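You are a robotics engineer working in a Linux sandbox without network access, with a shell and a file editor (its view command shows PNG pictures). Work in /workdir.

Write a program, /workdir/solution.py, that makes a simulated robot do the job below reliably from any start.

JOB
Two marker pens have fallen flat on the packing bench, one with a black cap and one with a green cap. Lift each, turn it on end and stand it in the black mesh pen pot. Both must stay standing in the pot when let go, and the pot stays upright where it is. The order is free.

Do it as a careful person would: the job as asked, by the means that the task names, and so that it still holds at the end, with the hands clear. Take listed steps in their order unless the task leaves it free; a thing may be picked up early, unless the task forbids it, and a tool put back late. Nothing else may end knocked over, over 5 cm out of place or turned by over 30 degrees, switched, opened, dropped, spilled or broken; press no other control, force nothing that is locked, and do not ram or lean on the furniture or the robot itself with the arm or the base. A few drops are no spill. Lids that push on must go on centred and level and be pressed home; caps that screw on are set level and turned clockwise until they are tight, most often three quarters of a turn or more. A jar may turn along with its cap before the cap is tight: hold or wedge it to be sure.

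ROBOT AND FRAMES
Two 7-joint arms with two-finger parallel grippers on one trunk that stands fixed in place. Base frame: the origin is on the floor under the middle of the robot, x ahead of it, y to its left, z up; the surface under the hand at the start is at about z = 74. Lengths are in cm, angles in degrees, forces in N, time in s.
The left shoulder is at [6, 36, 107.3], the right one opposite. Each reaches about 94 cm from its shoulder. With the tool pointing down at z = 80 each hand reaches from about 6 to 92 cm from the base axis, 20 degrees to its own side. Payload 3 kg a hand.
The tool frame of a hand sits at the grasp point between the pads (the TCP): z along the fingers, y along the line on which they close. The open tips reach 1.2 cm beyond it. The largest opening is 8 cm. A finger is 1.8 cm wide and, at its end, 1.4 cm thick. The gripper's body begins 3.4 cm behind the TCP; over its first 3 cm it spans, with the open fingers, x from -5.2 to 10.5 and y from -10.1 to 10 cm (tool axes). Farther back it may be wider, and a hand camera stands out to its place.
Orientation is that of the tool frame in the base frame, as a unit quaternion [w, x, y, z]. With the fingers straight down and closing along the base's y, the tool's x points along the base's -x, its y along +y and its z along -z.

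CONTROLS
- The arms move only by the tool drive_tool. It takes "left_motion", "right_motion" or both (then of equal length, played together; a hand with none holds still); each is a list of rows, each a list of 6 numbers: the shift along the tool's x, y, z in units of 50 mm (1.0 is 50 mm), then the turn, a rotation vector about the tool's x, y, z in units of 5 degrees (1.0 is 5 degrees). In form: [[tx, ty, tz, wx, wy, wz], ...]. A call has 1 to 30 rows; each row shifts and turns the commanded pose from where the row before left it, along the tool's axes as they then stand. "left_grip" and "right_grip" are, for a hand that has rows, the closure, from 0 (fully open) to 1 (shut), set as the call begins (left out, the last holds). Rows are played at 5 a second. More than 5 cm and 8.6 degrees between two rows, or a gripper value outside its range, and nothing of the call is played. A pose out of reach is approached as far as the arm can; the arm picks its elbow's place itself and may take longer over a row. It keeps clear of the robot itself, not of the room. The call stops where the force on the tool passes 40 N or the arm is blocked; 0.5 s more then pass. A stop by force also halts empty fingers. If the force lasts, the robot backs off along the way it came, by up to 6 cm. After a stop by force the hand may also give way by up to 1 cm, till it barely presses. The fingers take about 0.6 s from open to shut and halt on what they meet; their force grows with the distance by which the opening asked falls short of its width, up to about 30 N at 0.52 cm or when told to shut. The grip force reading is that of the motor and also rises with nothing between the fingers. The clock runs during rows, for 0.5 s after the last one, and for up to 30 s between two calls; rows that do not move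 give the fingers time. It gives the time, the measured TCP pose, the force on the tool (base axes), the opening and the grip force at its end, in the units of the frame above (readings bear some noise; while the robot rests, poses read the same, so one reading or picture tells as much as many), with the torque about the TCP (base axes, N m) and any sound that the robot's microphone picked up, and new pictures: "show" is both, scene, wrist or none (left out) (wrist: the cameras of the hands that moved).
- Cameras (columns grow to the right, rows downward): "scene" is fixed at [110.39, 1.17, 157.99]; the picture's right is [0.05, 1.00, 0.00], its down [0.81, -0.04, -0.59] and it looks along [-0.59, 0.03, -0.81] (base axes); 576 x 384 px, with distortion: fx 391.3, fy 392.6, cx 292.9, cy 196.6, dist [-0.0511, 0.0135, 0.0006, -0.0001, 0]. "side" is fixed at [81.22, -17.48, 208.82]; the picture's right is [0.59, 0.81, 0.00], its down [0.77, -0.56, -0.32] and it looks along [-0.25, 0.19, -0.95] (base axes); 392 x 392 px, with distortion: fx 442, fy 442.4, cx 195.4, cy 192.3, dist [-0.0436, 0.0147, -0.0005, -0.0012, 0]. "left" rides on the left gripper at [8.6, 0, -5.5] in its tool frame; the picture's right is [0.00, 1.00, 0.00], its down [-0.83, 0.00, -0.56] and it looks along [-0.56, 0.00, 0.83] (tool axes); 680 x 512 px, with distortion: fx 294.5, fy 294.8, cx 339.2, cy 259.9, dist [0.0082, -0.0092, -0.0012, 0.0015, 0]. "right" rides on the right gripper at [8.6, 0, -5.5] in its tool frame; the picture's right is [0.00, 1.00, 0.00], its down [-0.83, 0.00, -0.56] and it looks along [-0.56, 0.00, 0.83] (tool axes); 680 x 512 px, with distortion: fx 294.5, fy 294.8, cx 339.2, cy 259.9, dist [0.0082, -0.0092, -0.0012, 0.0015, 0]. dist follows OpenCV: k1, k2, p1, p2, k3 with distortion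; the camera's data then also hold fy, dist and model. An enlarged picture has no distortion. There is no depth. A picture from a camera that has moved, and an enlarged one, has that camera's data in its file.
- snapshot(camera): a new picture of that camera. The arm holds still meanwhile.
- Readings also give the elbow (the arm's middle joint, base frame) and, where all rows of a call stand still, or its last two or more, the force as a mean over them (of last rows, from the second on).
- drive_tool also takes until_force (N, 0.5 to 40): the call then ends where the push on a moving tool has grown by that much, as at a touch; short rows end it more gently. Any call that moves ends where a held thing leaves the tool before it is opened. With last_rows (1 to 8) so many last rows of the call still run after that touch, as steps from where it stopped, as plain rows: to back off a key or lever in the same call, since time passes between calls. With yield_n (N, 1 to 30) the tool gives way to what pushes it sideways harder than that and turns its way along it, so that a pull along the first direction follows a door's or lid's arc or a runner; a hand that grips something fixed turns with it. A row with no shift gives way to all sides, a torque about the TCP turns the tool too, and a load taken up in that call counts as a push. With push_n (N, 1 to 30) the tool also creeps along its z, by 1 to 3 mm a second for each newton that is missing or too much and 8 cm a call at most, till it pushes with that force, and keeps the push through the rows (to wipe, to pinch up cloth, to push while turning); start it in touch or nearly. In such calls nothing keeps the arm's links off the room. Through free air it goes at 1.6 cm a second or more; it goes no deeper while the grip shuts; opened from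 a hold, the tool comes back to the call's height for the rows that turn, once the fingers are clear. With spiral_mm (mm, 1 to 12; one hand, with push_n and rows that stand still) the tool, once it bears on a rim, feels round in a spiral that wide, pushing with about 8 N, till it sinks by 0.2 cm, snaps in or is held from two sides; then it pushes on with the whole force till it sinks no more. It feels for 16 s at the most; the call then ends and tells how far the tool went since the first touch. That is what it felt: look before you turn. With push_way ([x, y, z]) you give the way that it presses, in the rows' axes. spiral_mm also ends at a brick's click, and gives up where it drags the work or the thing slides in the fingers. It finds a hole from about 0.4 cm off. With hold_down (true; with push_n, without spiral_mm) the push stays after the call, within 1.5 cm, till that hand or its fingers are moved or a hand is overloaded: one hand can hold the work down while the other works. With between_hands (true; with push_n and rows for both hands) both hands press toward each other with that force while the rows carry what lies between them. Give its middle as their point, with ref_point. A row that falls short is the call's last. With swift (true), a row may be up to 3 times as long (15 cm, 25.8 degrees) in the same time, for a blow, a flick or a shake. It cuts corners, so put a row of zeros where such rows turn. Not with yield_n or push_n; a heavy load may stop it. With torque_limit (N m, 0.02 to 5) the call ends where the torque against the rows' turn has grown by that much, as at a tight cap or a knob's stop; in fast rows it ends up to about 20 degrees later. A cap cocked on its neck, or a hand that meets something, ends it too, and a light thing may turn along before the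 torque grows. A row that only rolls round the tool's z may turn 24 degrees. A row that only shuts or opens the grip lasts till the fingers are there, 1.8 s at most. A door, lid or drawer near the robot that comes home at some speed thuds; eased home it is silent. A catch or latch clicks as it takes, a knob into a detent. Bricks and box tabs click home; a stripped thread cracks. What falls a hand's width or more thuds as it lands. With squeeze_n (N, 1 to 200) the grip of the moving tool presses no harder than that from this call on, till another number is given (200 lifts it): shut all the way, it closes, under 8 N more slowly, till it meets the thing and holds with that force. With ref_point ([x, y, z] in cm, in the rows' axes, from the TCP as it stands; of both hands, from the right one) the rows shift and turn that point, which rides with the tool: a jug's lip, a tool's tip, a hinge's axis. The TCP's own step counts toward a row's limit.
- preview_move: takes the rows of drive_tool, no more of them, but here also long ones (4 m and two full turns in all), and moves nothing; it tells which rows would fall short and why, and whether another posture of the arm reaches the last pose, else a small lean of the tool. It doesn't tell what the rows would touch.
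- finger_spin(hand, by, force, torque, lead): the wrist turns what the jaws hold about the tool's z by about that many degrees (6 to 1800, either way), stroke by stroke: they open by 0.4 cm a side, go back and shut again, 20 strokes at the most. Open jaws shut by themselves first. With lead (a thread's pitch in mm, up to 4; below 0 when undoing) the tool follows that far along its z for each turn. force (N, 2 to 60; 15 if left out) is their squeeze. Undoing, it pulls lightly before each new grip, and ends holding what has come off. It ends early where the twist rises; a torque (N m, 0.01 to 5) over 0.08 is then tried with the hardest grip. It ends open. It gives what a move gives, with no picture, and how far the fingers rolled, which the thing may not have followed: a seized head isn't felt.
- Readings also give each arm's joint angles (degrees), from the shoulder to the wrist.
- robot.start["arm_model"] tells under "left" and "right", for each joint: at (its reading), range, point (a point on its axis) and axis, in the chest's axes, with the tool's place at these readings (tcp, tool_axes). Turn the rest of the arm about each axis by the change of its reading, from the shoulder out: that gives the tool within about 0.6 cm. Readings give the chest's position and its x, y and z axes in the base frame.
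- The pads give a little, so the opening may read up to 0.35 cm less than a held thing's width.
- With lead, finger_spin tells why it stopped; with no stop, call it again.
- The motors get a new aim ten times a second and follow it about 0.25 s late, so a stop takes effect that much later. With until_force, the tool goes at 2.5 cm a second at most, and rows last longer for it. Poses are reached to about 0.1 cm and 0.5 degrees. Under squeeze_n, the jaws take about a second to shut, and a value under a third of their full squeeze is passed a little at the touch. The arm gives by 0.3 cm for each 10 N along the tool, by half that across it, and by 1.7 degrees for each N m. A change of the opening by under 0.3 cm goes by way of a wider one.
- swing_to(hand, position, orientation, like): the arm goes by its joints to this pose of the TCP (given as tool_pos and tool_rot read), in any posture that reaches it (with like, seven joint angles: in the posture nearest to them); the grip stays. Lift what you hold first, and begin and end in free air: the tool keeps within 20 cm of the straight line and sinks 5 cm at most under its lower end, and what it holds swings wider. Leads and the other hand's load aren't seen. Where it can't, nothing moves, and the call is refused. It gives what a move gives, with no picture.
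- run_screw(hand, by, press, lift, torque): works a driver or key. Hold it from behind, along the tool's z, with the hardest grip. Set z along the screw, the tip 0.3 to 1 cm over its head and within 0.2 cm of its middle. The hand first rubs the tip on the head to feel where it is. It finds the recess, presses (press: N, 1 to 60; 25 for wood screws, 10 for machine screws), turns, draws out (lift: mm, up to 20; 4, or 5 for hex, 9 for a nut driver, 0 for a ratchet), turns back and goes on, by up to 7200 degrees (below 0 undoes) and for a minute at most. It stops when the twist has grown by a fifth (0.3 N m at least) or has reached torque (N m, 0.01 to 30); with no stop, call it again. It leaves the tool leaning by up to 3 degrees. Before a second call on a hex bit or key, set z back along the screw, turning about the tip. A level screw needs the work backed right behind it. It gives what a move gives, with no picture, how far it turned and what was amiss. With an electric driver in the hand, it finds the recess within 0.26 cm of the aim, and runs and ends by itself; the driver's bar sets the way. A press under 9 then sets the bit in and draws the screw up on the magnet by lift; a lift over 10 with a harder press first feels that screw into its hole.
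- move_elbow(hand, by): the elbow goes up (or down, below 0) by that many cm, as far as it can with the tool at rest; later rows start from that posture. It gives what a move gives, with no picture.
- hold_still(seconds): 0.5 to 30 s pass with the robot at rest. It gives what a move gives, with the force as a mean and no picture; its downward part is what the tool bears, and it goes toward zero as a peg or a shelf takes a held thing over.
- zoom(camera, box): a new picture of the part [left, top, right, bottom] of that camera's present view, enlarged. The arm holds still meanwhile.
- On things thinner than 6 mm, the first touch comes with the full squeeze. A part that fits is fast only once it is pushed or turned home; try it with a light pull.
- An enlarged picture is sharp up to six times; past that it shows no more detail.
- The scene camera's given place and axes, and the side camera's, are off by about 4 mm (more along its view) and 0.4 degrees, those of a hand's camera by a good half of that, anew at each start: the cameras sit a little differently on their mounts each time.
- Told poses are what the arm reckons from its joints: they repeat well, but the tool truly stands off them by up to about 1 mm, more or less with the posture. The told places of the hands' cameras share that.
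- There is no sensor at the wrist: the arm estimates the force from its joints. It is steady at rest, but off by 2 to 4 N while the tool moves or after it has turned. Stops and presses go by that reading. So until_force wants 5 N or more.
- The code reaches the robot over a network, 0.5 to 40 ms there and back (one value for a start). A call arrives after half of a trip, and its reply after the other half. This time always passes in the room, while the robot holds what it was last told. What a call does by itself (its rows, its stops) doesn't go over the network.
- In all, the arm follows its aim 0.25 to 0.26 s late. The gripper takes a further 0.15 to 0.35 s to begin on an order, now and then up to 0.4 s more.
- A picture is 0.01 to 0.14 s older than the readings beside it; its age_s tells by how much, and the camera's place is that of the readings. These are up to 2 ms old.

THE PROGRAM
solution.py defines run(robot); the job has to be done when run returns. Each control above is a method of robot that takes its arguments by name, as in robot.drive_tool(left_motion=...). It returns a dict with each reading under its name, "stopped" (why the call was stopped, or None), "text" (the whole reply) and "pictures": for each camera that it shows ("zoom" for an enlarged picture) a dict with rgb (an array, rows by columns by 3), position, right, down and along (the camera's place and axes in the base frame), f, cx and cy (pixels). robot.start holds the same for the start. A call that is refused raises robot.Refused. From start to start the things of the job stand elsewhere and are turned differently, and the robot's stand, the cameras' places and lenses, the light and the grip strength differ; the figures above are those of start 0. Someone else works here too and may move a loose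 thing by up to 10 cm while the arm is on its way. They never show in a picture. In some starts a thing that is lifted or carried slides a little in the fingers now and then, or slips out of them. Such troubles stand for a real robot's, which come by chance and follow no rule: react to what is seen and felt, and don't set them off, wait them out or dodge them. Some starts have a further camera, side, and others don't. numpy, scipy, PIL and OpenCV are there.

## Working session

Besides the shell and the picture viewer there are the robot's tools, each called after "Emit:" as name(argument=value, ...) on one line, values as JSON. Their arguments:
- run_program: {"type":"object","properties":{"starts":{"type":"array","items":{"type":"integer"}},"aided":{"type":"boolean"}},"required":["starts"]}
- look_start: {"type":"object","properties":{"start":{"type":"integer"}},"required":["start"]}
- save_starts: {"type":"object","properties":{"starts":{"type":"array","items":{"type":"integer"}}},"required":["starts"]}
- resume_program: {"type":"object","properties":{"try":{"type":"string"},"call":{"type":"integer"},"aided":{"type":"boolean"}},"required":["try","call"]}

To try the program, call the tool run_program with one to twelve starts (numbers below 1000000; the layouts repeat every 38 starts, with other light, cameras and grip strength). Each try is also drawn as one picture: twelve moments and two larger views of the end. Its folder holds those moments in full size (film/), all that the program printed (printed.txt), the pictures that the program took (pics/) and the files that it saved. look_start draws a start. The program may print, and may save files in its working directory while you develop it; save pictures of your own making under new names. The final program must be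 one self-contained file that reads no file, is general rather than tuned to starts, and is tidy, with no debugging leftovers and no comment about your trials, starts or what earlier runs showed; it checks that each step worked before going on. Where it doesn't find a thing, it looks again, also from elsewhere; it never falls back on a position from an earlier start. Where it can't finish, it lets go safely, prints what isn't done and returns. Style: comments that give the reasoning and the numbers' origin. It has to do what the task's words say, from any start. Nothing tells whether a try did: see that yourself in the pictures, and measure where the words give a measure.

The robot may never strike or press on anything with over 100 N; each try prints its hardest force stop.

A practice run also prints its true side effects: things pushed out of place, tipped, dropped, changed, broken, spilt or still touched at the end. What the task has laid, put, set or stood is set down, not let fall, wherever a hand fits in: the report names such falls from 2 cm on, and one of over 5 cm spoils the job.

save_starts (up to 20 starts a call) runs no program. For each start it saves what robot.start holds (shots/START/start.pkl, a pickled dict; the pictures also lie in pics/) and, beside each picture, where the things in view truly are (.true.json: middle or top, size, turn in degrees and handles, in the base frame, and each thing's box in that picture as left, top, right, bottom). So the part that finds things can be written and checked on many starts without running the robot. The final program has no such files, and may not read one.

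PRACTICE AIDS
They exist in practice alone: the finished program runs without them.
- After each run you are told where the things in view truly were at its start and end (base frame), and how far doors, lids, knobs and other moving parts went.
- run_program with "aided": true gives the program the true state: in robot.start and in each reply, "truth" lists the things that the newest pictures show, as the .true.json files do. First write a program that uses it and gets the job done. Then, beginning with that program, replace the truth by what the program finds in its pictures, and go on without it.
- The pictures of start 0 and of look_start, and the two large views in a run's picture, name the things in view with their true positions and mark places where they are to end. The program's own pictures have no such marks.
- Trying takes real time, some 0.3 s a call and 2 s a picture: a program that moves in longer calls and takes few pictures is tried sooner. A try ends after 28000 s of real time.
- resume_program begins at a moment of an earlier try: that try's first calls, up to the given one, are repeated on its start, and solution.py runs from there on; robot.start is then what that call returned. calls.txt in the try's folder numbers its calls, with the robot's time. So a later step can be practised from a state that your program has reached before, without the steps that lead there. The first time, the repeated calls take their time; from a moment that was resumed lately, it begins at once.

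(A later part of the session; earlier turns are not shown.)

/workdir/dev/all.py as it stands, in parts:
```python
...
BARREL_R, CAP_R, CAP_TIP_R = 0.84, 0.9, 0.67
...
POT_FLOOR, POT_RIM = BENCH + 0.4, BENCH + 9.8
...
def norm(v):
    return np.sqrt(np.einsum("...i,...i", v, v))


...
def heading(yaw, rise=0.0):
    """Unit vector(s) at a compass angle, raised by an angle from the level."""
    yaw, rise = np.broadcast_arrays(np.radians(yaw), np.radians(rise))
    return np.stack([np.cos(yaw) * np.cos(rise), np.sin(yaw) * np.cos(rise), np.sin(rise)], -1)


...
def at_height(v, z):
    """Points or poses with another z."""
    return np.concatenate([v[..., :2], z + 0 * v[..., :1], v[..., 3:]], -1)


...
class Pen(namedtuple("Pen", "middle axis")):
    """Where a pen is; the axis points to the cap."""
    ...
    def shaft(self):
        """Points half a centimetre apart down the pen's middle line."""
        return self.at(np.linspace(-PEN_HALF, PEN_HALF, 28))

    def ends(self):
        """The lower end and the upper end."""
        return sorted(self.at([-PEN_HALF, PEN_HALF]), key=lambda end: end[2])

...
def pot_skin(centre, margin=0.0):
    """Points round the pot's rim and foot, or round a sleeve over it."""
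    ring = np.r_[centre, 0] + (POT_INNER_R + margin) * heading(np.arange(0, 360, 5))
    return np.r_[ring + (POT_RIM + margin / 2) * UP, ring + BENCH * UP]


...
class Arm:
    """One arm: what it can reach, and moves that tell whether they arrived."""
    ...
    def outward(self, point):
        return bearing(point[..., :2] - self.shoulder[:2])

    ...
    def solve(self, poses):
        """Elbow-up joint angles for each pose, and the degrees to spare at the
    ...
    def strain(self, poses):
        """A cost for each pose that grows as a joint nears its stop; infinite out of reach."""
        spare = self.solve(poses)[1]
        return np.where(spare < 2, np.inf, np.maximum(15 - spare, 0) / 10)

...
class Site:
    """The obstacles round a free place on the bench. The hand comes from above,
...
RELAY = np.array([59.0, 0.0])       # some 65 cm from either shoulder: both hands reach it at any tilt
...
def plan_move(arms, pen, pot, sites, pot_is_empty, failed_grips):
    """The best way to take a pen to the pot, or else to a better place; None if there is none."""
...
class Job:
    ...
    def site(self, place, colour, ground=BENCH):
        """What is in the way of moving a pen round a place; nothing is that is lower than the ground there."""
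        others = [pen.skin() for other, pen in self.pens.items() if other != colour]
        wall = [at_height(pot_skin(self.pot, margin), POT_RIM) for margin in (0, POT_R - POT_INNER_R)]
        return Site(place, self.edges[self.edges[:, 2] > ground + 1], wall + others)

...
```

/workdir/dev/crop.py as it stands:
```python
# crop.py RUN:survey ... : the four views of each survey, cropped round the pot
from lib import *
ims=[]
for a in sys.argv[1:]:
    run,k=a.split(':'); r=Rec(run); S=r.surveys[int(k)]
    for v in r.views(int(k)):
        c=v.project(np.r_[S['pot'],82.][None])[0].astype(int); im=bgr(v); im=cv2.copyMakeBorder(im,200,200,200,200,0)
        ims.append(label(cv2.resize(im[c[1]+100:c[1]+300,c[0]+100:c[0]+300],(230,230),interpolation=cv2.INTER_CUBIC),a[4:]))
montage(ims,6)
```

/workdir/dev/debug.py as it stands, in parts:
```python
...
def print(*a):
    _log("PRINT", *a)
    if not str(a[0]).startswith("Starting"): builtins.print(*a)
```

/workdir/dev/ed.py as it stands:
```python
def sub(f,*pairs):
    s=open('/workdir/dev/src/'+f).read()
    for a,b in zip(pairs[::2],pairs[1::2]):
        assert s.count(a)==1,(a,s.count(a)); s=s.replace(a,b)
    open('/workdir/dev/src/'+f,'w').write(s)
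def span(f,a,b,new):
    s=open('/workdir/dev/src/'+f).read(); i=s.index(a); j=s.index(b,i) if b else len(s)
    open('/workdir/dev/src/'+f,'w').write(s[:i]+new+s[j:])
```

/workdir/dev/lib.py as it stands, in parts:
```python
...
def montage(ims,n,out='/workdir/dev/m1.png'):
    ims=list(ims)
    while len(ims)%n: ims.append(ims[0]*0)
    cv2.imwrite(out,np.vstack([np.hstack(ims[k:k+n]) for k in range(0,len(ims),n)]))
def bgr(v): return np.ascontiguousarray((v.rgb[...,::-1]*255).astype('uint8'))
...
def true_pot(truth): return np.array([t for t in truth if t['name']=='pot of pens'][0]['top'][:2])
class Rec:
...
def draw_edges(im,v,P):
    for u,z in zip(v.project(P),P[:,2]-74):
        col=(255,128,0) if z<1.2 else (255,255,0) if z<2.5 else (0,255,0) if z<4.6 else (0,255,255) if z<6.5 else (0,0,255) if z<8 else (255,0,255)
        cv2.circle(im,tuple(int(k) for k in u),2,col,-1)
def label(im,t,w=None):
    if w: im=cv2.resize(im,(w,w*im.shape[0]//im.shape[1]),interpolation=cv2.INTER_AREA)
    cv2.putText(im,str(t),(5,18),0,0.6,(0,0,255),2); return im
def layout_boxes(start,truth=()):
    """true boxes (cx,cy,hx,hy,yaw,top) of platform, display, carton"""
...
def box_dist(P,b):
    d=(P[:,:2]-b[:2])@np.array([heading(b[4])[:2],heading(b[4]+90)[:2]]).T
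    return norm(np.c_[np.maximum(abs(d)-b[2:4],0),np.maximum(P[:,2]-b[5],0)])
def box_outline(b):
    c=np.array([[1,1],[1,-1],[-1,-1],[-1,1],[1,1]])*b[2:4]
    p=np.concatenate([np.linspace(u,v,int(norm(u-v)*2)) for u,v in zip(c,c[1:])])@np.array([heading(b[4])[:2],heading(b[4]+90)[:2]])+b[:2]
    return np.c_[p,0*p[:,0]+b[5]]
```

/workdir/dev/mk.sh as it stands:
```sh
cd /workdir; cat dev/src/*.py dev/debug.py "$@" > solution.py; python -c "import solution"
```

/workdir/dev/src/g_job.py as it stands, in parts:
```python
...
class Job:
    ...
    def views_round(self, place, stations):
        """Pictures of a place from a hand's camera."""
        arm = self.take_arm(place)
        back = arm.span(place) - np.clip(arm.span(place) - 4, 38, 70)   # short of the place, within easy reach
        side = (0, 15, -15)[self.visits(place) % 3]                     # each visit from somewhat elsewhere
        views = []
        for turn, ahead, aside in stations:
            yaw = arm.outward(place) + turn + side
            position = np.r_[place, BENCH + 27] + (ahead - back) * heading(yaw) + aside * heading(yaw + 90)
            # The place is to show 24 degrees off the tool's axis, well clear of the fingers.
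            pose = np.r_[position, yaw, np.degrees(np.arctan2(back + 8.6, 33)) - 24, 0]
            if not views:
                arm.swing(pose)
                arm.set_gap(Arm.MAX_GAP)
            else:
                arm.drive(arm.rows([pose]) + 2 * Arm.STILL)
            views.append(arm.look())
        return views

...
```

View /workdir/dev/m1.png

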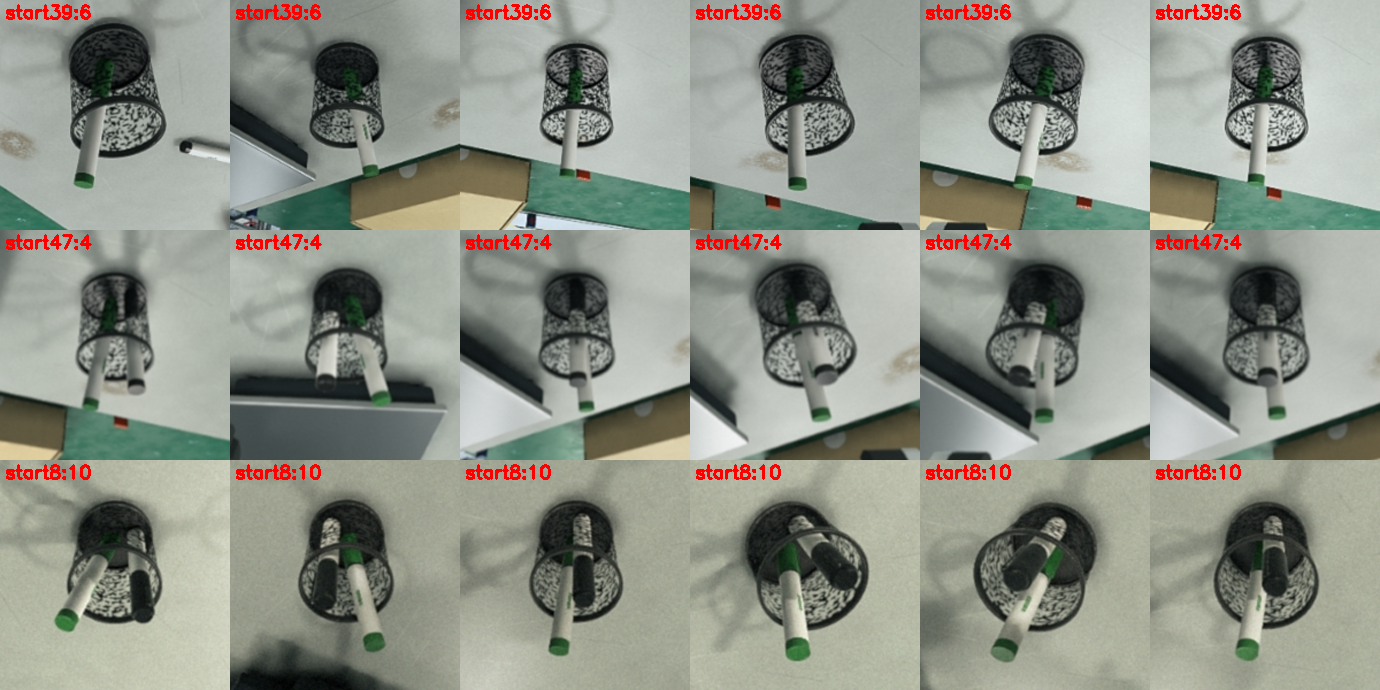

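```bash
cd /workdir/dev && python - <<'E'
from ed import *
sub('g_job.py','''        views = []
        for turn''','''        limit = np.interp(arm.span(place), [70, 88], [75, 42])          # the arm cannot go far round a distant place
        views = []
        for turn''','arm.outward(place) + turn + side','arm.outward(place) + np.clip(turn + side, -limit, limit)')
E
sh mk.sh
```

```text
(no output)
```

Emit:
run_program(starts=[52,42,44,54,45,56,10,11,17,43,243,240], aided=true)

```text
start 52: the program ran to its end; ended at 348 s after 239 calls; force stops 0; side effects: marker on the floor; picture: runs/011_start52/film.png
truly, at the start (base frame, cm): marker pen middle [40.5, 23.9, 74.9], turned 104.0 degrees; pot of pens top [84.2, -21.4, 74.4], turned 8.0 degrees; marker pen middle [69.4, -19.2, 74.9], turned -155.0 degrees; small box lid middle [70.9, 52.6, 79.5], turned to -0.0 degrees (shut 0.0, open 125.0); small box middle [73.1, 52.5, 77.5], turned -92.0 degrees; pen pot middle [84.2, -21.4, 78.9], turned 8.0 degrees
truly, at the end (base frame, cm): marker pen middle [23.5, 21.0, 0.8], turned 76.0 degrees; pot of pens top [84.2, -21.4, 74.4], turned 8.0 degrees; marker pen middle [86.3, -21.0, 81.1], turned -173.0 degrees; tare button middle [65.5, -62.0, 77.7], slid to -0.0 (shut 0.0, open 0.3); small box lid middle [70.9, 52.6, 79.5], turned to -0.0 degrees (shut 0.0, open 125.0); small box middle [73.1, 52.5, 77.5], turned -92.0 degrees
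truly, parts that move: small box lid turns from 0 (shut) to 125 (open) degrees: -0 at the start, -0 to -0 on the way, -0 at the end; tare button slides from 0 (shut) to 3 (open) mm: -0 at the start, -0 to -0 on the way, -0 at the end
Not done: the black pen does not stand in the pot; the pen is nowhere to be seen.

start 42: the program ran to its end; ended at 152 s after 93 calls; force stops 0; side effects: none; picture: runs/011_start42/film.png
truly, at the start (base frame, cm): marker pen middle [74.7, 8.3, 74.9], turned 164.0 degrees; pot of pens top [68.6, -18.4, 74.4], turned -164.0 degrees; marker pen middle [54.2, -28.0, 74.9], turned -116.0 degrees; pen pot middle [68.6, -18.4, 78.9], turned -164.0 degrees; tare button middle [65.5, -57.0, 77.7], slid to -0.0 (shut 0.0, open 0.3)
truly, at the end (base frame, cm): marker pen middle [69.7, -19.8, 80.9], turned 5.0 degrees; pot of pens top [68.6, -18.4, 74.4], turned -164.0 degrees; marker pen middle [70.5, -17.9, 81.1], turned 19.0 degrees; tare button middle [65.5, -57.0, 77.7], slid to -0.0 (shut 0.0, open 0.3); small box middle [73.0, 57.5, 77.5], turned -92.0 degrees
truly, parts that move: tare button slides from 0 (shut) to 3 (open) mm: -0 at the start, -0 to -0 on the way, -0 at the end; small box lid turns from 0 (shut) to 125 (open) degrees: -0 at the start, -0 to -0 on the way, -0 at the end
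Both pens stand in the pot.

start 44: the program ran to its end; ended at 229 s after 147 calls; force stops 0; side effects: none; picture: runs/011_start44/film.png
truly, at the start (base frame, cm): marker pen middle [55.8, 28.6, 74.9], turned -22.0 degrees; pot of pens top [80.0, 3.9, 74.4], turned -105.0 degrees; marker pen middle [87.2, -12.2, 74.9], turned -173.0 degrees; small box lid middle [80.9, 52.6, 79.5], turned to -0.0 degrees (shut 0.0, open 125.0); pen pot middle [80.0, 3.9, 78.9], turned -105.0 degrees; small box middle [83.1, 52.5, 77.5], turned -92.0 degrees; tare button middle [75.5, -62.0, 77.7], slid to -0.0 (shut 0.0, open 0.3)
truly, at the end (base frame, cm): marker pen middle [77.7, 3.8, 81.1], turned -19.0 degrees; pot of pens top [80.0, 3.9, 74.4], turned -105.0 degrees; marker pen middle [81.6, 2.7, 81.1], turned 133.0 degrees
truly, parts that move: small box lid turns from 0 (shut) to 125 (open) degrees: -0 at the start, -0 to -0 on the way, -0 at the end; tare button slides from 0 (shut) to 3 (open) mm: -0 at the start, -0 to -0 on the way, -0 at the end
Both pens stand in the pot.

start 54: the program ran to its end; ended at 153 s after 93 calls; force stops 0; side effects: none; picture: runs/011_start54/film.png
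truly, at the start (base frame, cm): marker pen middle [68.5, 40.3, 74.9], turned -139.0 degrees; pot of pens top [76.4, 23.9, 74.4], turned -123.0 degrees; marker pen middle [83.8, -19.6, 74.9], turned 177.0 degrees; pen pot middle [76.4, 23.9, 78.9], turned -123.0 degrees; small box lid middle [75.9, 57.6, 79.5], turned to -0.0 degrees (shut 0.0, open 125.0); small box middle [78.1, 57.5, 77.5], turned -92.0 degrees
truly, at the end (base frame, cm): marker pen middle [75.0, 21.9, 81.1], turned 19.0 degrees; pot of pens top [76.4, 23.9, 74.4], turned -123.0 degrees; marker pen middle [76.7, 24.1, 81.1], turned 44.0 degrees; tare button middle [70.5, -57.0, 77.7], slid to -0.0 (shut 0.0, open 0.3); small box lid middle [75.9, 57.6, 79.5], turned to -0.0 degrees (shut 0.0, open 125.0)
truly, parts that move: small box lid turns from 0 (shut) to 125 (open) degrees: -0 at the start, -0 to -0 on the way, -0 at the end; tare button slides from 0 (shut) to 3 (open) mm: -0 at the start, -0 to -0 on the way, -0 at the end
Both pens stand in the pot.

start 45: the program ran to its end; ended at 191 s after 138 calls; force stops 0; side effects: none; picture: runs/011_start45/film.png
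truly, at the start (base frame, cm): marker pen middle [56.4, 39.8, 74.9], turned -19.0 degrees; pot of pens top [78.2, 25.0, 74.4], turned -68.0 degrees; marker pen middle [85.3, -20.7, 74.9], turned 66.0 degrees; pen pot middle [78.2, 25.0, 78.9], turned -68.0 degrees; small box lid middle [75.9, 62.6, 79.5], turned to -0.0 degrees (shut 0.0, open 125.0); small box middle [78.0, 62.5, 77.5], turned -92.0 degrees
truly, at the end (base frame, cm): marker pen middle [80.1, 24.7, 81.1], turned -10.0 degrees; pot of pens top [78.2, 25.0, 74.4], turned -68.0 degrees; marker pen middle [90.8, -18.5, 74.9], turned 65.0 degrees; tare button middle [70.5, -52.0, 77.7], slid to -0.0 (shut 0.0, open 0.3)
truly, parts that move: small box lid turns from 0 (shut) to 125 (open) degrees: -0 at the start, -0 to -0 on the way, -0 at the end; tare button slides from 0 (shut) to 3 (open) mm: -0 at the start, -0 to -0 on the way, -0 at the end
Not done: the green pen does not stand in the pot; no hand can get at it or take it to the pot.

start 56: the program ran to its end; ended at 231 s after 158 calls; force stops 0; side effects: none; picture: runs/011_start56/film.png
truly, at the start (base frame, cm): marker pen middle [65.7, 23.7, 74.9], turned 67.0 degrees; pot of pens top [75.0, -15.2, 74.4], turned 78.0 degrees; marker pen middle [64.7, -28.5, 74.9], turned -10.0 degrees; pen pot middle [75.0, -15.2, 78.9], turned 78.0 degrees; tare button middle [65.5, -57.0, 77.7], slid to -0.0 (shut 0.0, open 0.3); parcel scale middle [81.7, -49.5, 77.0], turned -90.0 degrees
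truly, at the end (base frame, cm): marker pen middle [73.0, -15.3, 81.1], turned -57.0 degrees; pot of pens top [75.0, -15.2, 74.4], turned 78.0 degrees; marker pen middle [76.4, -13.7, 81.1], turned -136.0 degrees; tare button middle [65.5, -57.0, 77.7], slid to -0.0 (shut 0.0, open 0.3); small box lid middle [70.9, 57.6, 79.5], turned to -0.0 degrees (shut 0.0, open 125.0); small box middle [73.1, 57.5, 77.5], turned -92.0 degrees
truly, parts that move: tare button slides from 0 (shut) to 3 (open) mm: -0 at the start, -0 to -0 on the way, -0 at the end; small box lid turns from 0 (shut) to 125 (open) degrees: -0 at the start, -0 to -0 on the way, -0 at the end
Both pens stand in the pot.

start 10: the program ran to its end; ended at 141 s after 91 calls; force stops 0; side effects: none; picture: runs/011_start10/film.png
truly, at the start (base frame, cm): marker pen middle [74.6, -10.8, 74.9], turned 172.0 degrees; pot of pens top [80.7, -29.7, 74.4], turned 90.0 degrees; marker pen middle [53.0, -34.7, 74.9], turned -81.0 degrees
truly, at the end (base frame, cm): marker pen middle [78.7, -30.0, 81.1], turned 10.0 degrees; pot of pens top [80.7, -29.7, 74.4], turned 90.0 degrees; marker pen middle [82.7, -29.6, 81.1], turned 3.0 degrees
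truly, parts that move: tare button slides from 0 (shut) to 3 (open) mm: -0 at the start, -0 to -0 on the way, -0 at the end
Both pens stand in the pot.

start 11: the program ran to its end; ended at 272 s after 190 calls; force stops 0; side effects: none; picture: runs/011_start11/film.png
truly, at the start (base frame, cm): marker pen middle [69.1, -4.2, 74.9], turned 124.0 degrees; pot of pens top [61.8, -19.6, 74.4], turned -168.0 degrees; marker pen middle [54.3, -61.4, 74.9], turned 113.0 degrees; pen pot middle [61.8, -19.6, 78.9], turned -168.0 degrees; tare button middle [65.5, -62.0, 77.7], slid to -0.0 (shut 0.0, open 0.3)
truly, at the end (base frame, cm): marker pen middle [61.7, -19.5, 81.1], turned 39.0 degrees; pot of pens top [61.8, -19.6, 74.4], turned -168.0 degrees; marker pen middle [63.4, -18.4, 81.1], turned 46.0 degrees; tare button middle [65.5, -62.0, 77.7], slid to -0.0 (shut 0.0, open 0.3); relay box middle [69.0, 54.2, 76.0], turned -82.0 degrees; small box lid middle [70.9, 35.8, 79.5], turned to -0.0 degrees (shut 0.0, open 125.0); sensor box middle [67.5, 67.2, 75.5], turned -96.0 degrees; pen pot middle [61.8, -19.6, 78.9], turned -168.0 degrees; small box middle [73.0, 35.7, 77.5], turned -92.0 degrees
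truly, parts that move: tare button slides from 0 (shut) to 3 (open) mm: -0 at the start, -0 to -0 on the way, -0 at the end; small box lid turns from 0 (shut) to 125 (open) degrees: -0 at the start, -0 to -0 on the way, -0 at the end
Not done: the black pen does not stand in the pot; the pen is nowhere to be seen.

start 17: the program ran to its end; ended at 288 s after 196 calls; force stops 0; side effects: none; picture: runs/011_start17/film.png
truly, at the start (base frame, cm): marker pen middle [74.1, 17.6, 74.9], turned -169.0 degrees; pot of pens top [70.2, -26.2, 74.4], turned -94.0 degrees; marker pen middle [54.2, -42.9, 74.9], turned -158.0 degrees; pen pot middle [70.2, -26.2, 78.9], turned -94.0 degrees; tare button middle [65.5, -62.0, 77.7], slid to -0.0 (shut 0.0, open 0.3); parcel scale middle [81.7, -54.5, 77.0], turned -90.0 degrees
truly, at the end (base frame, cm): marker pen middle [70.6, -26.6, 81.1], turned 103.0 degrees; pot of pens top [70.2, -26.5, 74.4], turned -94.0 degrees; marker pen middle [75.0, -36.1, 74.9], turned -4.0 degrees; tare button middle [65.5, -62.0, 77.7], slid to -0.0 (shut 0.0, open 0.3); small box lid middle [70.9, 52.6, 79.5], turned to -0.0 degrees (shut 0.0, open 125.0); small box middle [73.1, 52.5, 77.5], turned -92.0 degrees
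truly, parts that move: tare button slides from 0 (shut) to 3 (open) mm: -0 at the start, -0 to -0 on the way, -0 at the end; small box lid turns from 0 (shut) to 125 (open) degrees: -0 at the start, -0 to -0 on the way, -0 at the end
Not done: the green pen does not stand in the pot; no hand can get at it or take it to the pot.

start 43: the program ran to its end; ended at 143 s after 96 calls; force stops 0; side effects: none; picture: runs/011_start43/film.png
truly, at the start (base frame, cm): marker pen middle [50.2, 12.7, 74.9], turned -105.0 degrees; pot of pens top [84.4, -2.8, 74.4], turned -169.0 degrees; marker pen middle [55.3, -21.0, 74.9], turned 62.0 degrees; tare button middle [65.5, -52.0, 77.7], slid to -0.0 (shut 0.0, open 0.3); small box lid middle [70.9, 42.6, 79.5], turned to -0.0 degrees (shut 0.0, open 125.0); small box middle [73.1, 42.5, 77.5], turned -92.0 degrees; pen pot middle [84.4, -2.8, 78.9], turned -169.0 degrees; parcel scale middle [81.7, -44.5, 77.0], turned -90.0 degrees
truly, at the end (base frame, cm): marker pen middle [82.1, -2.9, 81.1], turned -23.0 degrees; pot of pens top [84.4, -2.8, 74.4], turned -169.0 degrees; marker pen middle [86.2, -2.1, 81.1], turned 28.0 degrees; tare button middle [65.5, -52.0, 77.7], slid to -0.0 (shut 0.0, open 0.3); small box lid middle [70.9, 42.6, 79.5], turned to -0.0 degrees (shut 0.0, open 125.0); relay box middle [69.0, 61.0, 76.0], turned -82.0 degrees; small box middle [73.1, 42.5, 77.5], turned -92.0 degrees
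truly, parts that move: tare button slides from 0 (shut) to 3 (open) mm: -0 at the start, -0 to -0 on the way, -0 at the end; small box lid turns from 0 (shut) to 125 (open) degrees: -0 at the start, -0 to -0 on the way, -0 at the end
Both pens stand in the pot.

start 243: the program ran to its end; ended at 148 s after 95 calls; force stops 0; side effects: none; picture: runs/011_start243/film.png
truly, at the start (base frame, cm): marker pen middle [66.9, 16.5, 74.9], turned -165.0 degrees; pot of pens top [81.8, -18.8, 74.4], turned -137.0 degrees; marker pen middle [55.2, -26.7, 74.9], turned -111.0 degrees; small box lid middle [75.9, 41.5, 79.5], turned to -0.0 degrees (shut 0.0, open 125.0); small box middle [78.0, 41.4, 77.5], turned -92.0 degrees; tare button middle [70.5, -57.0, 77.7], slid to -0.0 (shut 0.0, open 0.3); pen pot middle [81.8, -18.8, 78.9], turned -137.0 degrees
truly, at the end (base frame, cm): marker pen middle [80.1, -18.0, 81.1], turned -40.0 degrees; pot of pens top [81.8, -18.8, 74.4], turned -137.0 degrees; marker pen middle [83.8, -18.2, 81.1], turned -167.0 degrees; tare button middle [70.5, -57.0, 77.7], slid to -0.0 (shut 0.0, open 0.3); small box lid middle [75.9, 41.5, 79.5], turned to -0.0 degrees (shut 0.0, open 125.0)
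truly, parts that move: small box lid turns from 0 (shut) to 125 (open) degrees: -0 at the start, -0 to -0 on the way, -0 at the end; tare button slides from 0 (shut) to 3 (open) mm: -0 at the start, -0 to -0 on the way, -0 at the end
Both pens stand in the pot.

start 240: the program ran to its end; ended at 256 s after 182 calls; force stops 0; side effects: none; picture: runs/011_start240/film.png
truly, at the start (base frame, cm): marker pen middle [66.9, 16.1, 74.9], turned -160.0 degrees; pot of pens top [84.8, -2.6, 74.4], turned 70.0 degrees; marker pen middle [49.2, -14.2, 74.9], turned -110.0 degrees; small box lid middle [70.9, 46.1, 79.5], turned to -0.0 degrees (shut 0.0, open 125.0); small box middle [73.0, 46.0, 77.5], turned -92.0 degrees; tare button middle [65.5, -52.0, 77.7], slid to -0.0 (shut 0.0, open 0.3); pen pot middle [84.8, -2.6, 78.9], turned 70.0 degrees; parcel scale middle [81.8, -44.5, 77.0], turned -90.0 degrees
truly, at the end (base frame, cm): marker pen middle [83.2, -1.1, 81.1], turned 58.0 degrees; pot of pens top [84.8, -2.6, 74.4], turned 70.0 degrees; marker pen middle [86.8, -1.6, 81.1], turned -153.0 degrees; tare button middle [65.5, -52.0, 77.7], slid to -0.0 (shut 0.0, open 0.3); small box lid middle [70.9, 46.1, 79.5], turned to -0.0 degrees (shut 0.0, open 125.0); small box middle [73.0, 46.0, 77.5], turned -92.0 degrees; relay box middle [69.0, 64.5, 76.0], turned -82.0 degrees
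truly, parts that move: small box lid turns from 0 (shut) to 125 (open) degrees: -0 at the start, -0 to -0 on the way, -0 at the end; tare button slides from 0 (shut) to 3 (open) mm: -0 at the start, -0 to -0 on the way, -0 at the end
Both pens stand in the pot.
```

```bash
cd /workdir && python dev/brief.py '011*'
```

```text
011_start10 s s s R s R s OK
011_start11 s s s R s R s s [! find Impasse('the pen is nowhere to be seen')] s [! find Impasse('the pen is nowhere to be seen')] s [! find Impasse('the pen is nowhere to be seen')] [INSERT: Not done: the black pen does not stand in the pot; the pen is nowhere to be seen.]
011_start17 s s s R(-42,5.2) slip@carry s R slip@carry s s NOPLAN L slip@INSERT s s R-relay(0,4.3) s R-relay(0,4.3) s L s NOPLAN s NOPLAN [INSERT: Not done: the green pen does not stand in the pot; no hand can get at it or take it to the pot.]
011_start42 s s s R s R s OK
011_start43 s s s R s L s OK
011_start44 s s s R-relay(-33,4.3) s R-relay(-33,4.3) touch@lay s L s L slip@carry s L s OK
011_start45 s s s R-relay(-33,4.3) s R-relay(-33,4.3) moved s NOPLAN L slip@carry s s L(-33,4.3) s s NOPLAN s NOPLAN [INSERT: Not done: the green pen does not stand in the pot; no hand can get at it or take it to the pot.]
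011_start52 s s s R(-33,4.3) slip@carry s R-relay(0,4.3) s R-relay(0,4.3) s R s R(-42,5.2) slip@carry s s [! find Impasse('the pen is nowhere to be seen')] s [! find Impasse('the pen is nowhere to be seen')] s [! find Impasse('the pen is nowhere to be seen')] [carry: Not done: the black pen does not stand in the pot; the pen is nowhere to be seen.]
011_start54 s s R(-33,4.3) s s L s OK
011_start56 s s s R(-33,4.3) s L slip@carry s L slip@carry s L slip@carry s L s OK
011_start240 s s s R moved s s R slip@carry s R s L slip@carry s L slip@carry s L s OK
011_start243 s s s R s L(-33,4.3) s OK
```

```bash
cd /workdir && f(){ sed 's/  */ /g; s/stopped in row/STOP/; s/; the commanded.*//' | cut -c1-230; }; grep -B16 -A4 "slipped\|left the tool" runs/011_start52/log.txt | tail -24 | grep -v "fit_pen\|  look" | f; echo; grep -B7 -A3 "! stand_up" runs/011_start17/log.txt | tail -11 | f; grep "survey ->" runs/011_start17/log.txt | sed 's/  */ /g' | cut -d'|' -f3; echo;  grep "stand$" runs/011_start11/log.txt | tail -12 | f
```

```text
 171.2 plan_move -> Plan(right [ 41.44 19.65 75.69 -54. -42. 0. ] gap5.2 pot=True [ 82.14 -21.93 85.78 10.46 44. 0. ]) [2.7s] 
 183.3 . swing r 0 [41.38, 19.7, 98.05] q [35, 23, 16, 108, 48, 50, 72] gap 8.01 0.1 F [0.3, 3.1, 1.1] 
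 183.3 > pick_up 
 184.8 . drive r 5 [41.47, 19.54, 82.61] q [35, 40, 18, 105, 52, 39, 60] gap 5.2 0.1 F [-1.3, 3.4, 2.4] 
 188.5 . drive r 15 [41.48, 19.67, 78.25] q [35, 46, 18, 103, 52, 37, 56] gap 5.2 0.1 F [-0.5, 0.8, -0.9] 
 191.1 . drive r 10 [41.52, 19.58, 75.74] q [35, 49, 18, 101, 53, 36, 55] gap 5.2 0.1 F [0.8, -0.5, -0.7] 
 192.5 . drive r 1 [41.49, 19.61, 75.72] q [35, 49, 18, 101, 53, 35, 55] gap 1.56 27.2 F [0.5, -0.8, -2.2] 
 192.5 > stand_up 
 194.4 . drive r 17 [47.98, 12.32, 88.46] q [36, 32, 9, 104, 30, 51, 64] gap 0.0 21.6 F [3.7, -2.0, -0.6] STOP 7 (right hand): the held thing left the tool
 194.4 ! stand_up Setback('STOP 7 (right hand): the held thing left the tool')
 194.4 > recover 
 195.7 . drive r 4 [47.75, 12.47, 88.41] q [36, 32, 9, 104, 30, 51, 64] gap 0.0 21.2 F [2.3, -0.9, -1.3] 
 195.7 ! move_pen Setback('STOP 7 (right hand): the held thing left the tool')
 195.7 PRINT Starting again on the black pen: STOP 7 (right hand): the held thing left the tool
 195.7 > find black
 195.7 > survey [44.79 15.11] black
 196.6 . drive r 2 [47.83, 12.48, 98.01] q [35, 23, 8, 102, 28, 60, 69] gap 0.0 20.9 F [1.8, -2.2, -0.7] 
 199.4 . swing r 0 [40.0, -47.98, 104.03] q [-19, -32, -1, 154, -1, 57, -19] gap 0.0 21.1 F [3.8, -3.3, -1.8] 

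 130.1 > stand_up 
 135.1 . drive l 22 [70.22, -16.76, 100.4] q [46, 42, -8, 78, 16, 28, -16] gap 1.93 29.0 F [3.3, 0.0, -0.9] 
 135.1 look 35 mar[70.0, -16.5, 96.0]y-44t75 mar[75.0, -36.1, 74.9]y-4t0 pen[70.2, -26.2, 78.9]y-94t0
 135.1 fit_held_pen -> (Pen([2.75 0.13 3.46] yaw180 rise-43), 0.93) [0.1s] 
 135.1 fit_pot -> ([ 70.12 -26.01], 0.33) [0.0s] 
 135.1 pose_in_pot -> [ 70.46 -26.75 85.84 -44.15 43.09 0. ] [0.4s] 
 137.5 . drive l 9 [70.44, -26.53, 95.1] q [50, 61, -9, 58, 14, 19, -6] gap 0.0 20.4 F [5.1, 0.1, -1.8] STOP 7 (left hand): the held thing left the tool
 137.5 ! stand_up Setback('STOP 7 (left hand): the held thing left the tool')
 137.5 > recover 
 138.8 . drive l 4 [70.41, -26.54, 95.25] q [50, 61, -9, 58, 14, 19, -6] gap 0.0 21.3 F [4.5, -0.1, -1.2] 
 138.8 ! move_pen Setback('STOP 7 (left hand): the held thing left the tool')
 mar[74.1, 17.6, 74.9]y-169t0 mar[54.2, -42.9, 74.9]y-158t0 pen[70.2, -26.2, 78.9]y-94t0
 mar[74.1, 17.6, 74.9]y-169t0 mar[54.2, -42.9, 74.9]y-158t0 pen[70.2, -26.2, 78.9]y-94t0
 mar[74.1, 17.6, 74.9]y-169t0 mar[54.2, -42.9, 74.9]y-158t0
 mar[74.1, 17.6, 74.9]y-169t0 mar[53.5, -41.4, 74.9]y-135t0 pen[70.2, -26.2, 78.9]y-94t0
 mar[74.1, 17.6, 74.9]y-169t0 mar[75.0, -36.1, 74.9]y-4t0 pen[70.2, -26.2, 78.9]y-94t0
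 mar[74.1, 17.6, 74.9]y-169t0 mar[75.0, -36.1, 74.9]y-4t0 pen[70.2, -26.2, 78.9]y-94t0
 mar[78.3, -11.7, 74.8]y-94t145 mar[75.0, -36.1, 74.9]y-4t0 pen[70.2, -26.5, 78.9]y-94t0
 mar[78.3, -11.7, 74.8]y-94t145 mar[75.0, -36.1, 74.9]y-4t0 pen[70.2, -26.5, 78.9]y-94t0
 mar[78.3, -11.7, 74.8]y-94t145 mar[75.0, -36.1, 74.9]y-4t0 pen[70.2, -26.5, 78.9]y-94t0
 mar[59.1, -0.1, 74.8]y-90t145 mar[75.0, -36.1, 74.9]y-4t0 pen[70.2, -26.5, 78.9]y-94t0
 mar[70.6, -26.6, 81.1]y103t90 mar[75.0, -36.1, 74.9]y-4t0 pen[70.2, -26.5, 78.9]y-94t0
 mar[70.6, -26.6, 81.1]y103t90 mar[75.0, -36.1, 74.9]y-4t0 pen[70.2, -26.5, 78.9]y-94t0

 198.1 fit_pen -> (Pen([ 63.48 -18.33 81.2 ] yaw48 rise75), 0.72) [0.4s] green stand
 198.1 fit_pen -> (Pen([ 63.48 -18.33 81.2 ] yaw48 rise75), 0.72) [0.3s] green stand
 198.1 fit_pen -> (Pen([ 62.41 -18.88 81.61] yaw-142 rise-65), 0.67) [0.3s] green stand
 198.1 fit_pen -> (Pen([ 61.28 -19.54 81.06] yaw52 rise77), 0.53) [0.4s] black stand
 198.1 fit_pen -> (Pen([ 60.63 -20.64 80.25] yaw-86 rise-68), 0.42) [0.3s] black stand
 198.1 fit_pen -> (Pen([ 62.8 -19.18 80.85] yaw72 rise-69), 0.38) [0.3s] black stand
 240.8 fit_pen -> (Pen([ 63.26 -18.36 81.28] yaw49 rise75), 0.71) [0.4s] green stand
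 240.8 fit_pen -> (Pen([ 63.28 -18.36 81.27] yaw49 rise75), 0.71) [0.3s] green stand
 240.8 fit_pen -> (Pen([ 63.26 -18.44 81.12] yaw-133 rise-74), 0.59) [0.3s] green stand
 240.8 fit_pen -> (Pen([ 62.47 -18.63 81.26] yaw-39 rise-67), 0.36) [0.4s] black stand
 240.8 fit_pen -> (Pen([ 61.23 -19.83 81.33] yaw39 rise80), 0.51) [0.3s] black stand
 240.8 fit_pen -> (Pen([ 60.94 -19.69 79.55] yaw-99 rise-74), 0.48) [0.3s] black stand
```

```bash
cd /workdir/dev && python crop.py 011_start11:4 011_start11:6 && cp m1.png m2.png && python - <<'E'
from lib import *
ims=[]
for run,k in (('011_start52',2),('011_start45',-1),('011_start17',-1)):
    r=Rec(run); k%=len(r.surveys); v=r.views(k)[-1]; S=r.surveys[k]; im=bgr(v); draw_edges(im,v,S['edges']); ims.append(label(im,run,460))
montage([np.hstack(ims)],1)
cv2.imwrite('m1.png',np.vstack([cv2.imread('m1.png'),cv2.imread('m2.png')]))
E
```

```text
(no output)
```

View /workdir/dev/m1.png

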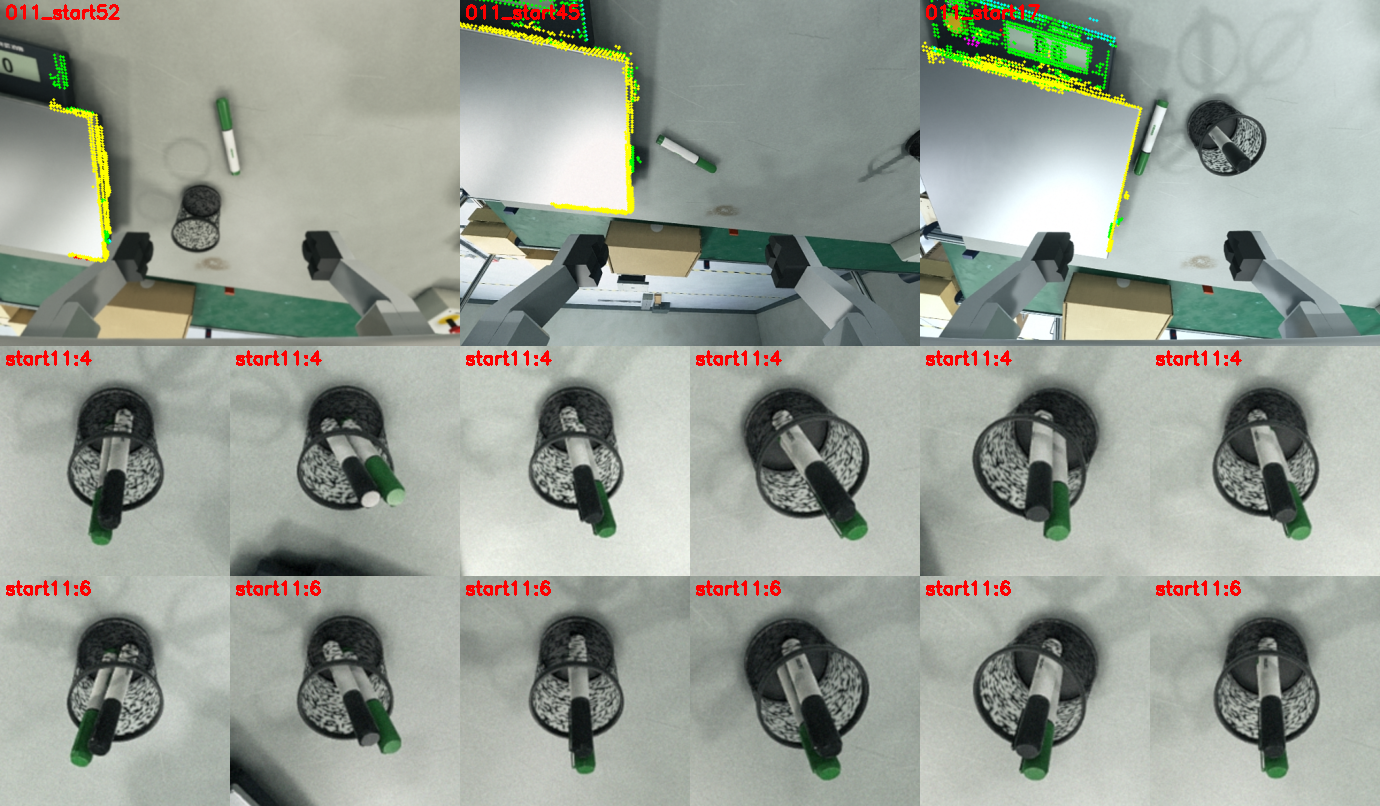

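```bash
cd /workdir/dev && cat > drops.py <<'E'
import glob,re,sys,numpy as np
np.set_printoptions(precision=0,suppress=True)
R=[]; held=0; hs={}
for d in sorted(glob.glob('/workdir/runs/'+sys.argv[1]+'/log.txt')):
    L=open(d).read().split('\n'); t0=None; pend=None; n=0; H=0
    for l in L:
        m=re.search(r'> move_pen (\w+)',l)
        if m: col=m[1]
        m=re.match(r' *([\d.]+) +\. drive . (\d+) (\[.*?\]) q .* gap ([\d.]+) ',l)
        if m:
            t,p,g=float(m[1]),np.array(eval(m[3])),float(m[4])
            if t0 is None and 1<g<2.6: t0,p0=t,p; k=0
            elif t0 is not None:
                k+=1
                if not 1<g<2.6:
                    H+=t-t0-0.8
                    if g<=1: pend=(t-t0,k,p0,p); n+=1
                    t0=None
        if pend and 'survey ->' in l:
            P=[np.array(eval(x)) for x in re.findall(r'mar(\[.*?\])',l)]
            e=P[col=='green'] if len(P)==2 else np.zeros(3)
            a,b=pend[2][:2],pend[3][:2]; s=np.clip((e[:2]-a)@(b-a)/max((b-a)@(b-a),1e-6),0,1)
            R.append((pend[0],f"{d.split('/')[-2][1:].replace('_start','/')} t{pend[0]:.1f} c{pend[1]} z{pend[3][2]:.0f} went{np.linalg.norm(b-a):.0f} off{np.linalg.norm(e[:2]-a-s*(b-a)):.0f} z{e[2]:.0f}")); pend=None
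    hs[d.split('/')[-2][1:].replace('_start','/')]=f"{n}/{H:.0f}"
print(' | '.join(r[1] for r in sorted(R))); print(' '.join(f'{k}:{v}' for k,v in hs.items()))
E
python drops.py '0[01][0178]*'
```

```text
08/7 t1.8 c1 z96 went0 off4 z75 | 10/8 t1.8 c1 z92 went2 off6 z75 | 07/2 t1.8 c1 z91 went5 off3 z75 | 08/16 t1.8 c1 z97 went0 off5 z75 | 08/7 t1.8 c1 z89 went4 off3 z75 | 08/7 t1.8 c1 z89 went4 off3 z75 | 11/240 t1.8 c1 z91 went2 off1 z75 | 11/240 t1.9 c1 z92 went2 off3 z75 | 08/3 t1.9 c1 z97 went0 off2 z75 | 08/7 t1.9 c1 z96 went2 off3 z75 | 11/17 t1.9 c1 z92 went1 off3 z75 | 08/3 t1.9 c1 z96 went2 off0 z75 | 08/7 t1.9 c1 z86 went9 off2 z75 | 10/8 t1.9 c1 z93 went2 off0 z75 | 11/44 t1.9 c1 z93 went6 off4 z75 | 11/52 t1.9 c1 z88 went10 off18 z1 | 08/7 t1.9 c1 z89 went5 off2 z75 | 07/2 t2.0 c1 z89 went9 off1 z75 | 08/7 t2.0 c1 z86 went12 off2 z75 | 08/7 t2.0 c1 z86 went13 off4 z75 | 11/240 t2.0 c1 z94 went4 off4 z75 | 11/45 t2.0 c1 z98 went3 off6 z75 | 11/52 t2.0 c1 z98 went1 off0 z75 | 11/56 t2.0 c1 z89 went6 off3 z75 | 08/16 t2.1 c1 z101 went0 off3 z75 | 10/39 t2.1 c1 z86 went13 off1 z75 | 10/8 t2.1 c1 z99 went1 off4 z75 | 07/2 t2.2 c1 z94 went8 off3 z75 | 07/7 t2.2 c1 z98 went1 off2 z75 | 07/2 t2.2 c1 z89 went8 off0 z75 | 08/19 t2.2 c1 z89 went5 off3 z75 | 07/7 t2.3 c1 z99 went6 off1 z75 | 07/7 t2.3 c1 z101 went2 off9 z75 | 11/56 t2.5 c1 z92 went10 off3 z75 | 11/56 t2.7 c1 z95 went11 off2 z75 | 08/19 t2.8 c1 z101 went1 off4 z75 | 10/39 t2.9 c1 z92 went21 off12 z75 | 07/7 t3.5 c1 z100 went7 off2 z75 | 07/7 t4.1 c1 z101 went8 off2 z75 | 07/2 t4.5 c1 z100 went12 off4 z75 | 08/16 t5.5 c1 z101 went33 off10 z75 | 08/16 t5.8 c1 z100 went9 off2 z75 | 11/17 t6.0 c1 z101 went18 off9 z75 | 08/7 t6.4 c1 z100 went10 off10 z75 | 11/44 t7.0 c2 z90 went22 off1 z81 | 10/8 t7.1 c2 z90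 went22 off1 z81 | 11/17 t7.4 c2 z95 went43 off8 z75
07/0:0/21 07/167:0/20 07/2:5/27 07/7:5/22 08/12:0/20 08/13:0/21 08/16:4/35 08/18:0/20 08/19:2/28 08/3:2/22 08/4:0/26 08/6:0/20 08/7:9/58 10/39:2/30 10/47:0/21 10/8:4/19 11/10:0/21 11/11:0/20 11/17:3/29 11/240:3/22 11/243:0/18 11/42:0/23 11/43:0/19 11/44:2/25 11/45:1/13 11/52:2/18 11/54:0/23 11/56:3/25
```

```bash
cd /workdir/dev && cat > t_plan.py <<'E'
from lib import *
class R:
    def __init__(s,n): s.start=pickle.load(open(f'/workdir/shots/{n}/start.pkl','rb'))
def world(n):
    T=[]
    for f in sorted(glob.glob(f'/workdir/shots/{n}/pics/*.true.json')): T+=json.load(open(f))['things']
    pens=list({tuple(t['centre']):Pen(np.array(t['centre']),heading(t['yaw'])) for t in T if t['name']=='marker pen'}.values())
    B=layout_boxes(n); E=np.concatenate([box_outline(b) for b in B.values()]+[np.empty((0,3))]); r=R(n)
    return [Arm(r,'left'),Arm(r,'right')],pens,true_pot(T),B,E
def mk_sites(pen,pot,E):
    wall=[at_height(pot_skin(pot,m),POT_RIM) for m in (0,.3)]
    return [Site(p,E,wall) for p in (pen.middle[:2],pot,RELAY)]
def samples(n,k=6):
    arms,pens,pot,B,E=world(n); rg=np.random.default_rng(n); out=[]
    def free(p,m): return all(box_dist(p.shaft(),b).min()>m for b in B.values()) and norm(p.shaft()[:,:2]-pot).min()>4+m and p.middle[0]>42
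    for kind in ('moved','drop'):
        c=0
        while c<k:
            if kind=='moved': p=pens[c%len(pens)]; p=Pen(p.middle+rg.uniform(3,10)*heading(rg.uniform(0,360)),p.axis)
            else:
                a=heading(rg.uniform(0,360)); p=Pen(np.r_[pot,74.9]+[-5,rg.uniform(-7,7),0]+rg.uniform(2,13)*heading(rg.uniform(0,360)),a)
            if free(p,1.0): out.append((kind,p)); c+=1
    return arms,pot,B,E,out
def job(n):
    arms,pot,B,E,S=samples(n); o=[]
    for kind,p in S:
        t=time.time(); pl=plan_move(arms,p,pot,mk_sites(p,pot,E),True,[])
        o.append((n,kind,tuple(p),'none' if pl is None else 'direct' if pl.into_pot else 'relay',time.time()-t))
    return o
if __name__=='__main__':
    from multiprocessing import Pool
    from collections import Counter
    O=sum(Pool(2).map(job,range(20)),[]); pickle.dump(O,open('plan.pkl','wb'))
    print(sorted(Counter((o[1],o[3]) for o in O).items()),np.percentile([o[4] for o in O],[50,90,100]))
E
OMP_NUM_THREADS=1 OPENBLAS_NUM_THREADS=1 timeout 570 python t_plan.py
cat > t_plot.py <<'E'
from t_plan import *
O=[o for o in pickle.load(open('plan.pkl','rb')) if o[3]=='none']; ims=[]; W={}
for n,kind,p,_,t in O[:40]:
    if n not in W: W[n]=world(n)
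    arms,pens,pot,B,E=W[n]; p=Pen(*p); im=np.full((170,170,3),255,np.uint8); im[0]=im[:,0]=150
    u=lambda P:np.ascontiguousarray((85-(P[...,1::-1]-p.middle[1::-1])*4).astype('i'))
    for b in B.values(): cv2.fillPoly(im,[u(box_outline(b))],(150,150,150))
    cv2.circle(im,tuple(u(pot).tolist()),16,(0,0,0),2); cv2.polylines(im,[u(p.shaft())],False,(0,150,0),6)
    cv2.putText(im,f"{n}{kind[0]} {p.middle[0]:.0f},{p.middle[1]:.0f}",(3,14),0,0.5,(0,0,255),1); ims.append(im)
montage(ims,8)
E
python t_plot.py
```

```text
[(('drop', 'direct'), 77), (('drop', 'none'), 7), (('drop', 'relay'), 36), (('moved', 'direct'), 103), (('moved', 'relay'), 17)] [1.17 4.38 6.89]
```

View /workdir/dev/m1.png

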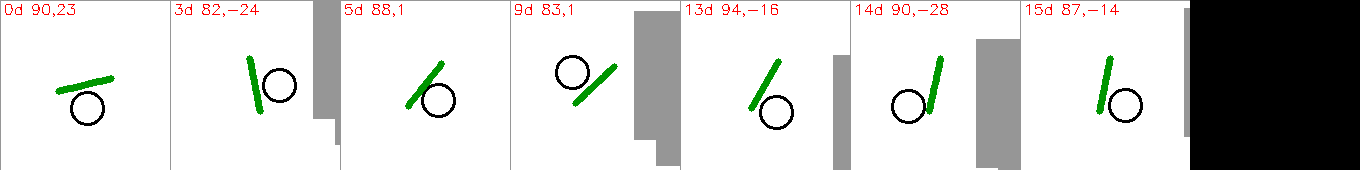

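```bash
cd /workdir/dev && cat > t_real.py <<'E'
from t_plan import *
def real(run,k,col):
    r=Rec(run); S=r.surveys[k]; n=int(run.split('start')[1])%38; arms=world(n if n<20 else 0)[0]
    j=Job.__new__(Job); j.arms=arms; j.pot=S['pot']; j.pens={c:Pen(*p) for c,p in S['pens'].items()}; j.edges=S['edges']; pen=j.pens[col]
    return j,pen,[j.site(pen.middle[:2],col,pen.ends()[0][2]-CAP_R),j.site(j.pot,col),j.site(RELAY,col)]
E
python - <<'E'
from t_real import *
import lib
j,pen,sites=real('011_start45',-1,'green')
cp=lib.carry_path
def c2(a,b,h,p):
    P=cp(a,b,h,p); print(a,b,j.arms[1].solve(np.array(P))[1][:6]); return P
lib.carry_path=c2
print(plan_move(j.arms,pen,j.pot,sites,False,[]))
arm=j.arms[1]
for z in(75.7,85,92,98):
    print(z,[ (p,int(max([s for s,ok in zip(range(70,100),np.isfinite(arm.strain(np.array([[6+s,-36,z,0,p,0] for s in range(70,100)],float)))) if ok]))) for p in (0,16,33,42,55)])
E
```

```text
None
75.7 [(0, 79), (16, 84), (33, 87), (42, 88), (55, 88)]
85 [(0, 80), (16, 85), (33, 89), (42, 91), (55, 91)]
92 [(0, 80), (16, 85), (33, 90), (42, 91), (55, 93)]
98 [(0, 79), (16, 85), (33, 90), (42, 92), (55, 93)]
```

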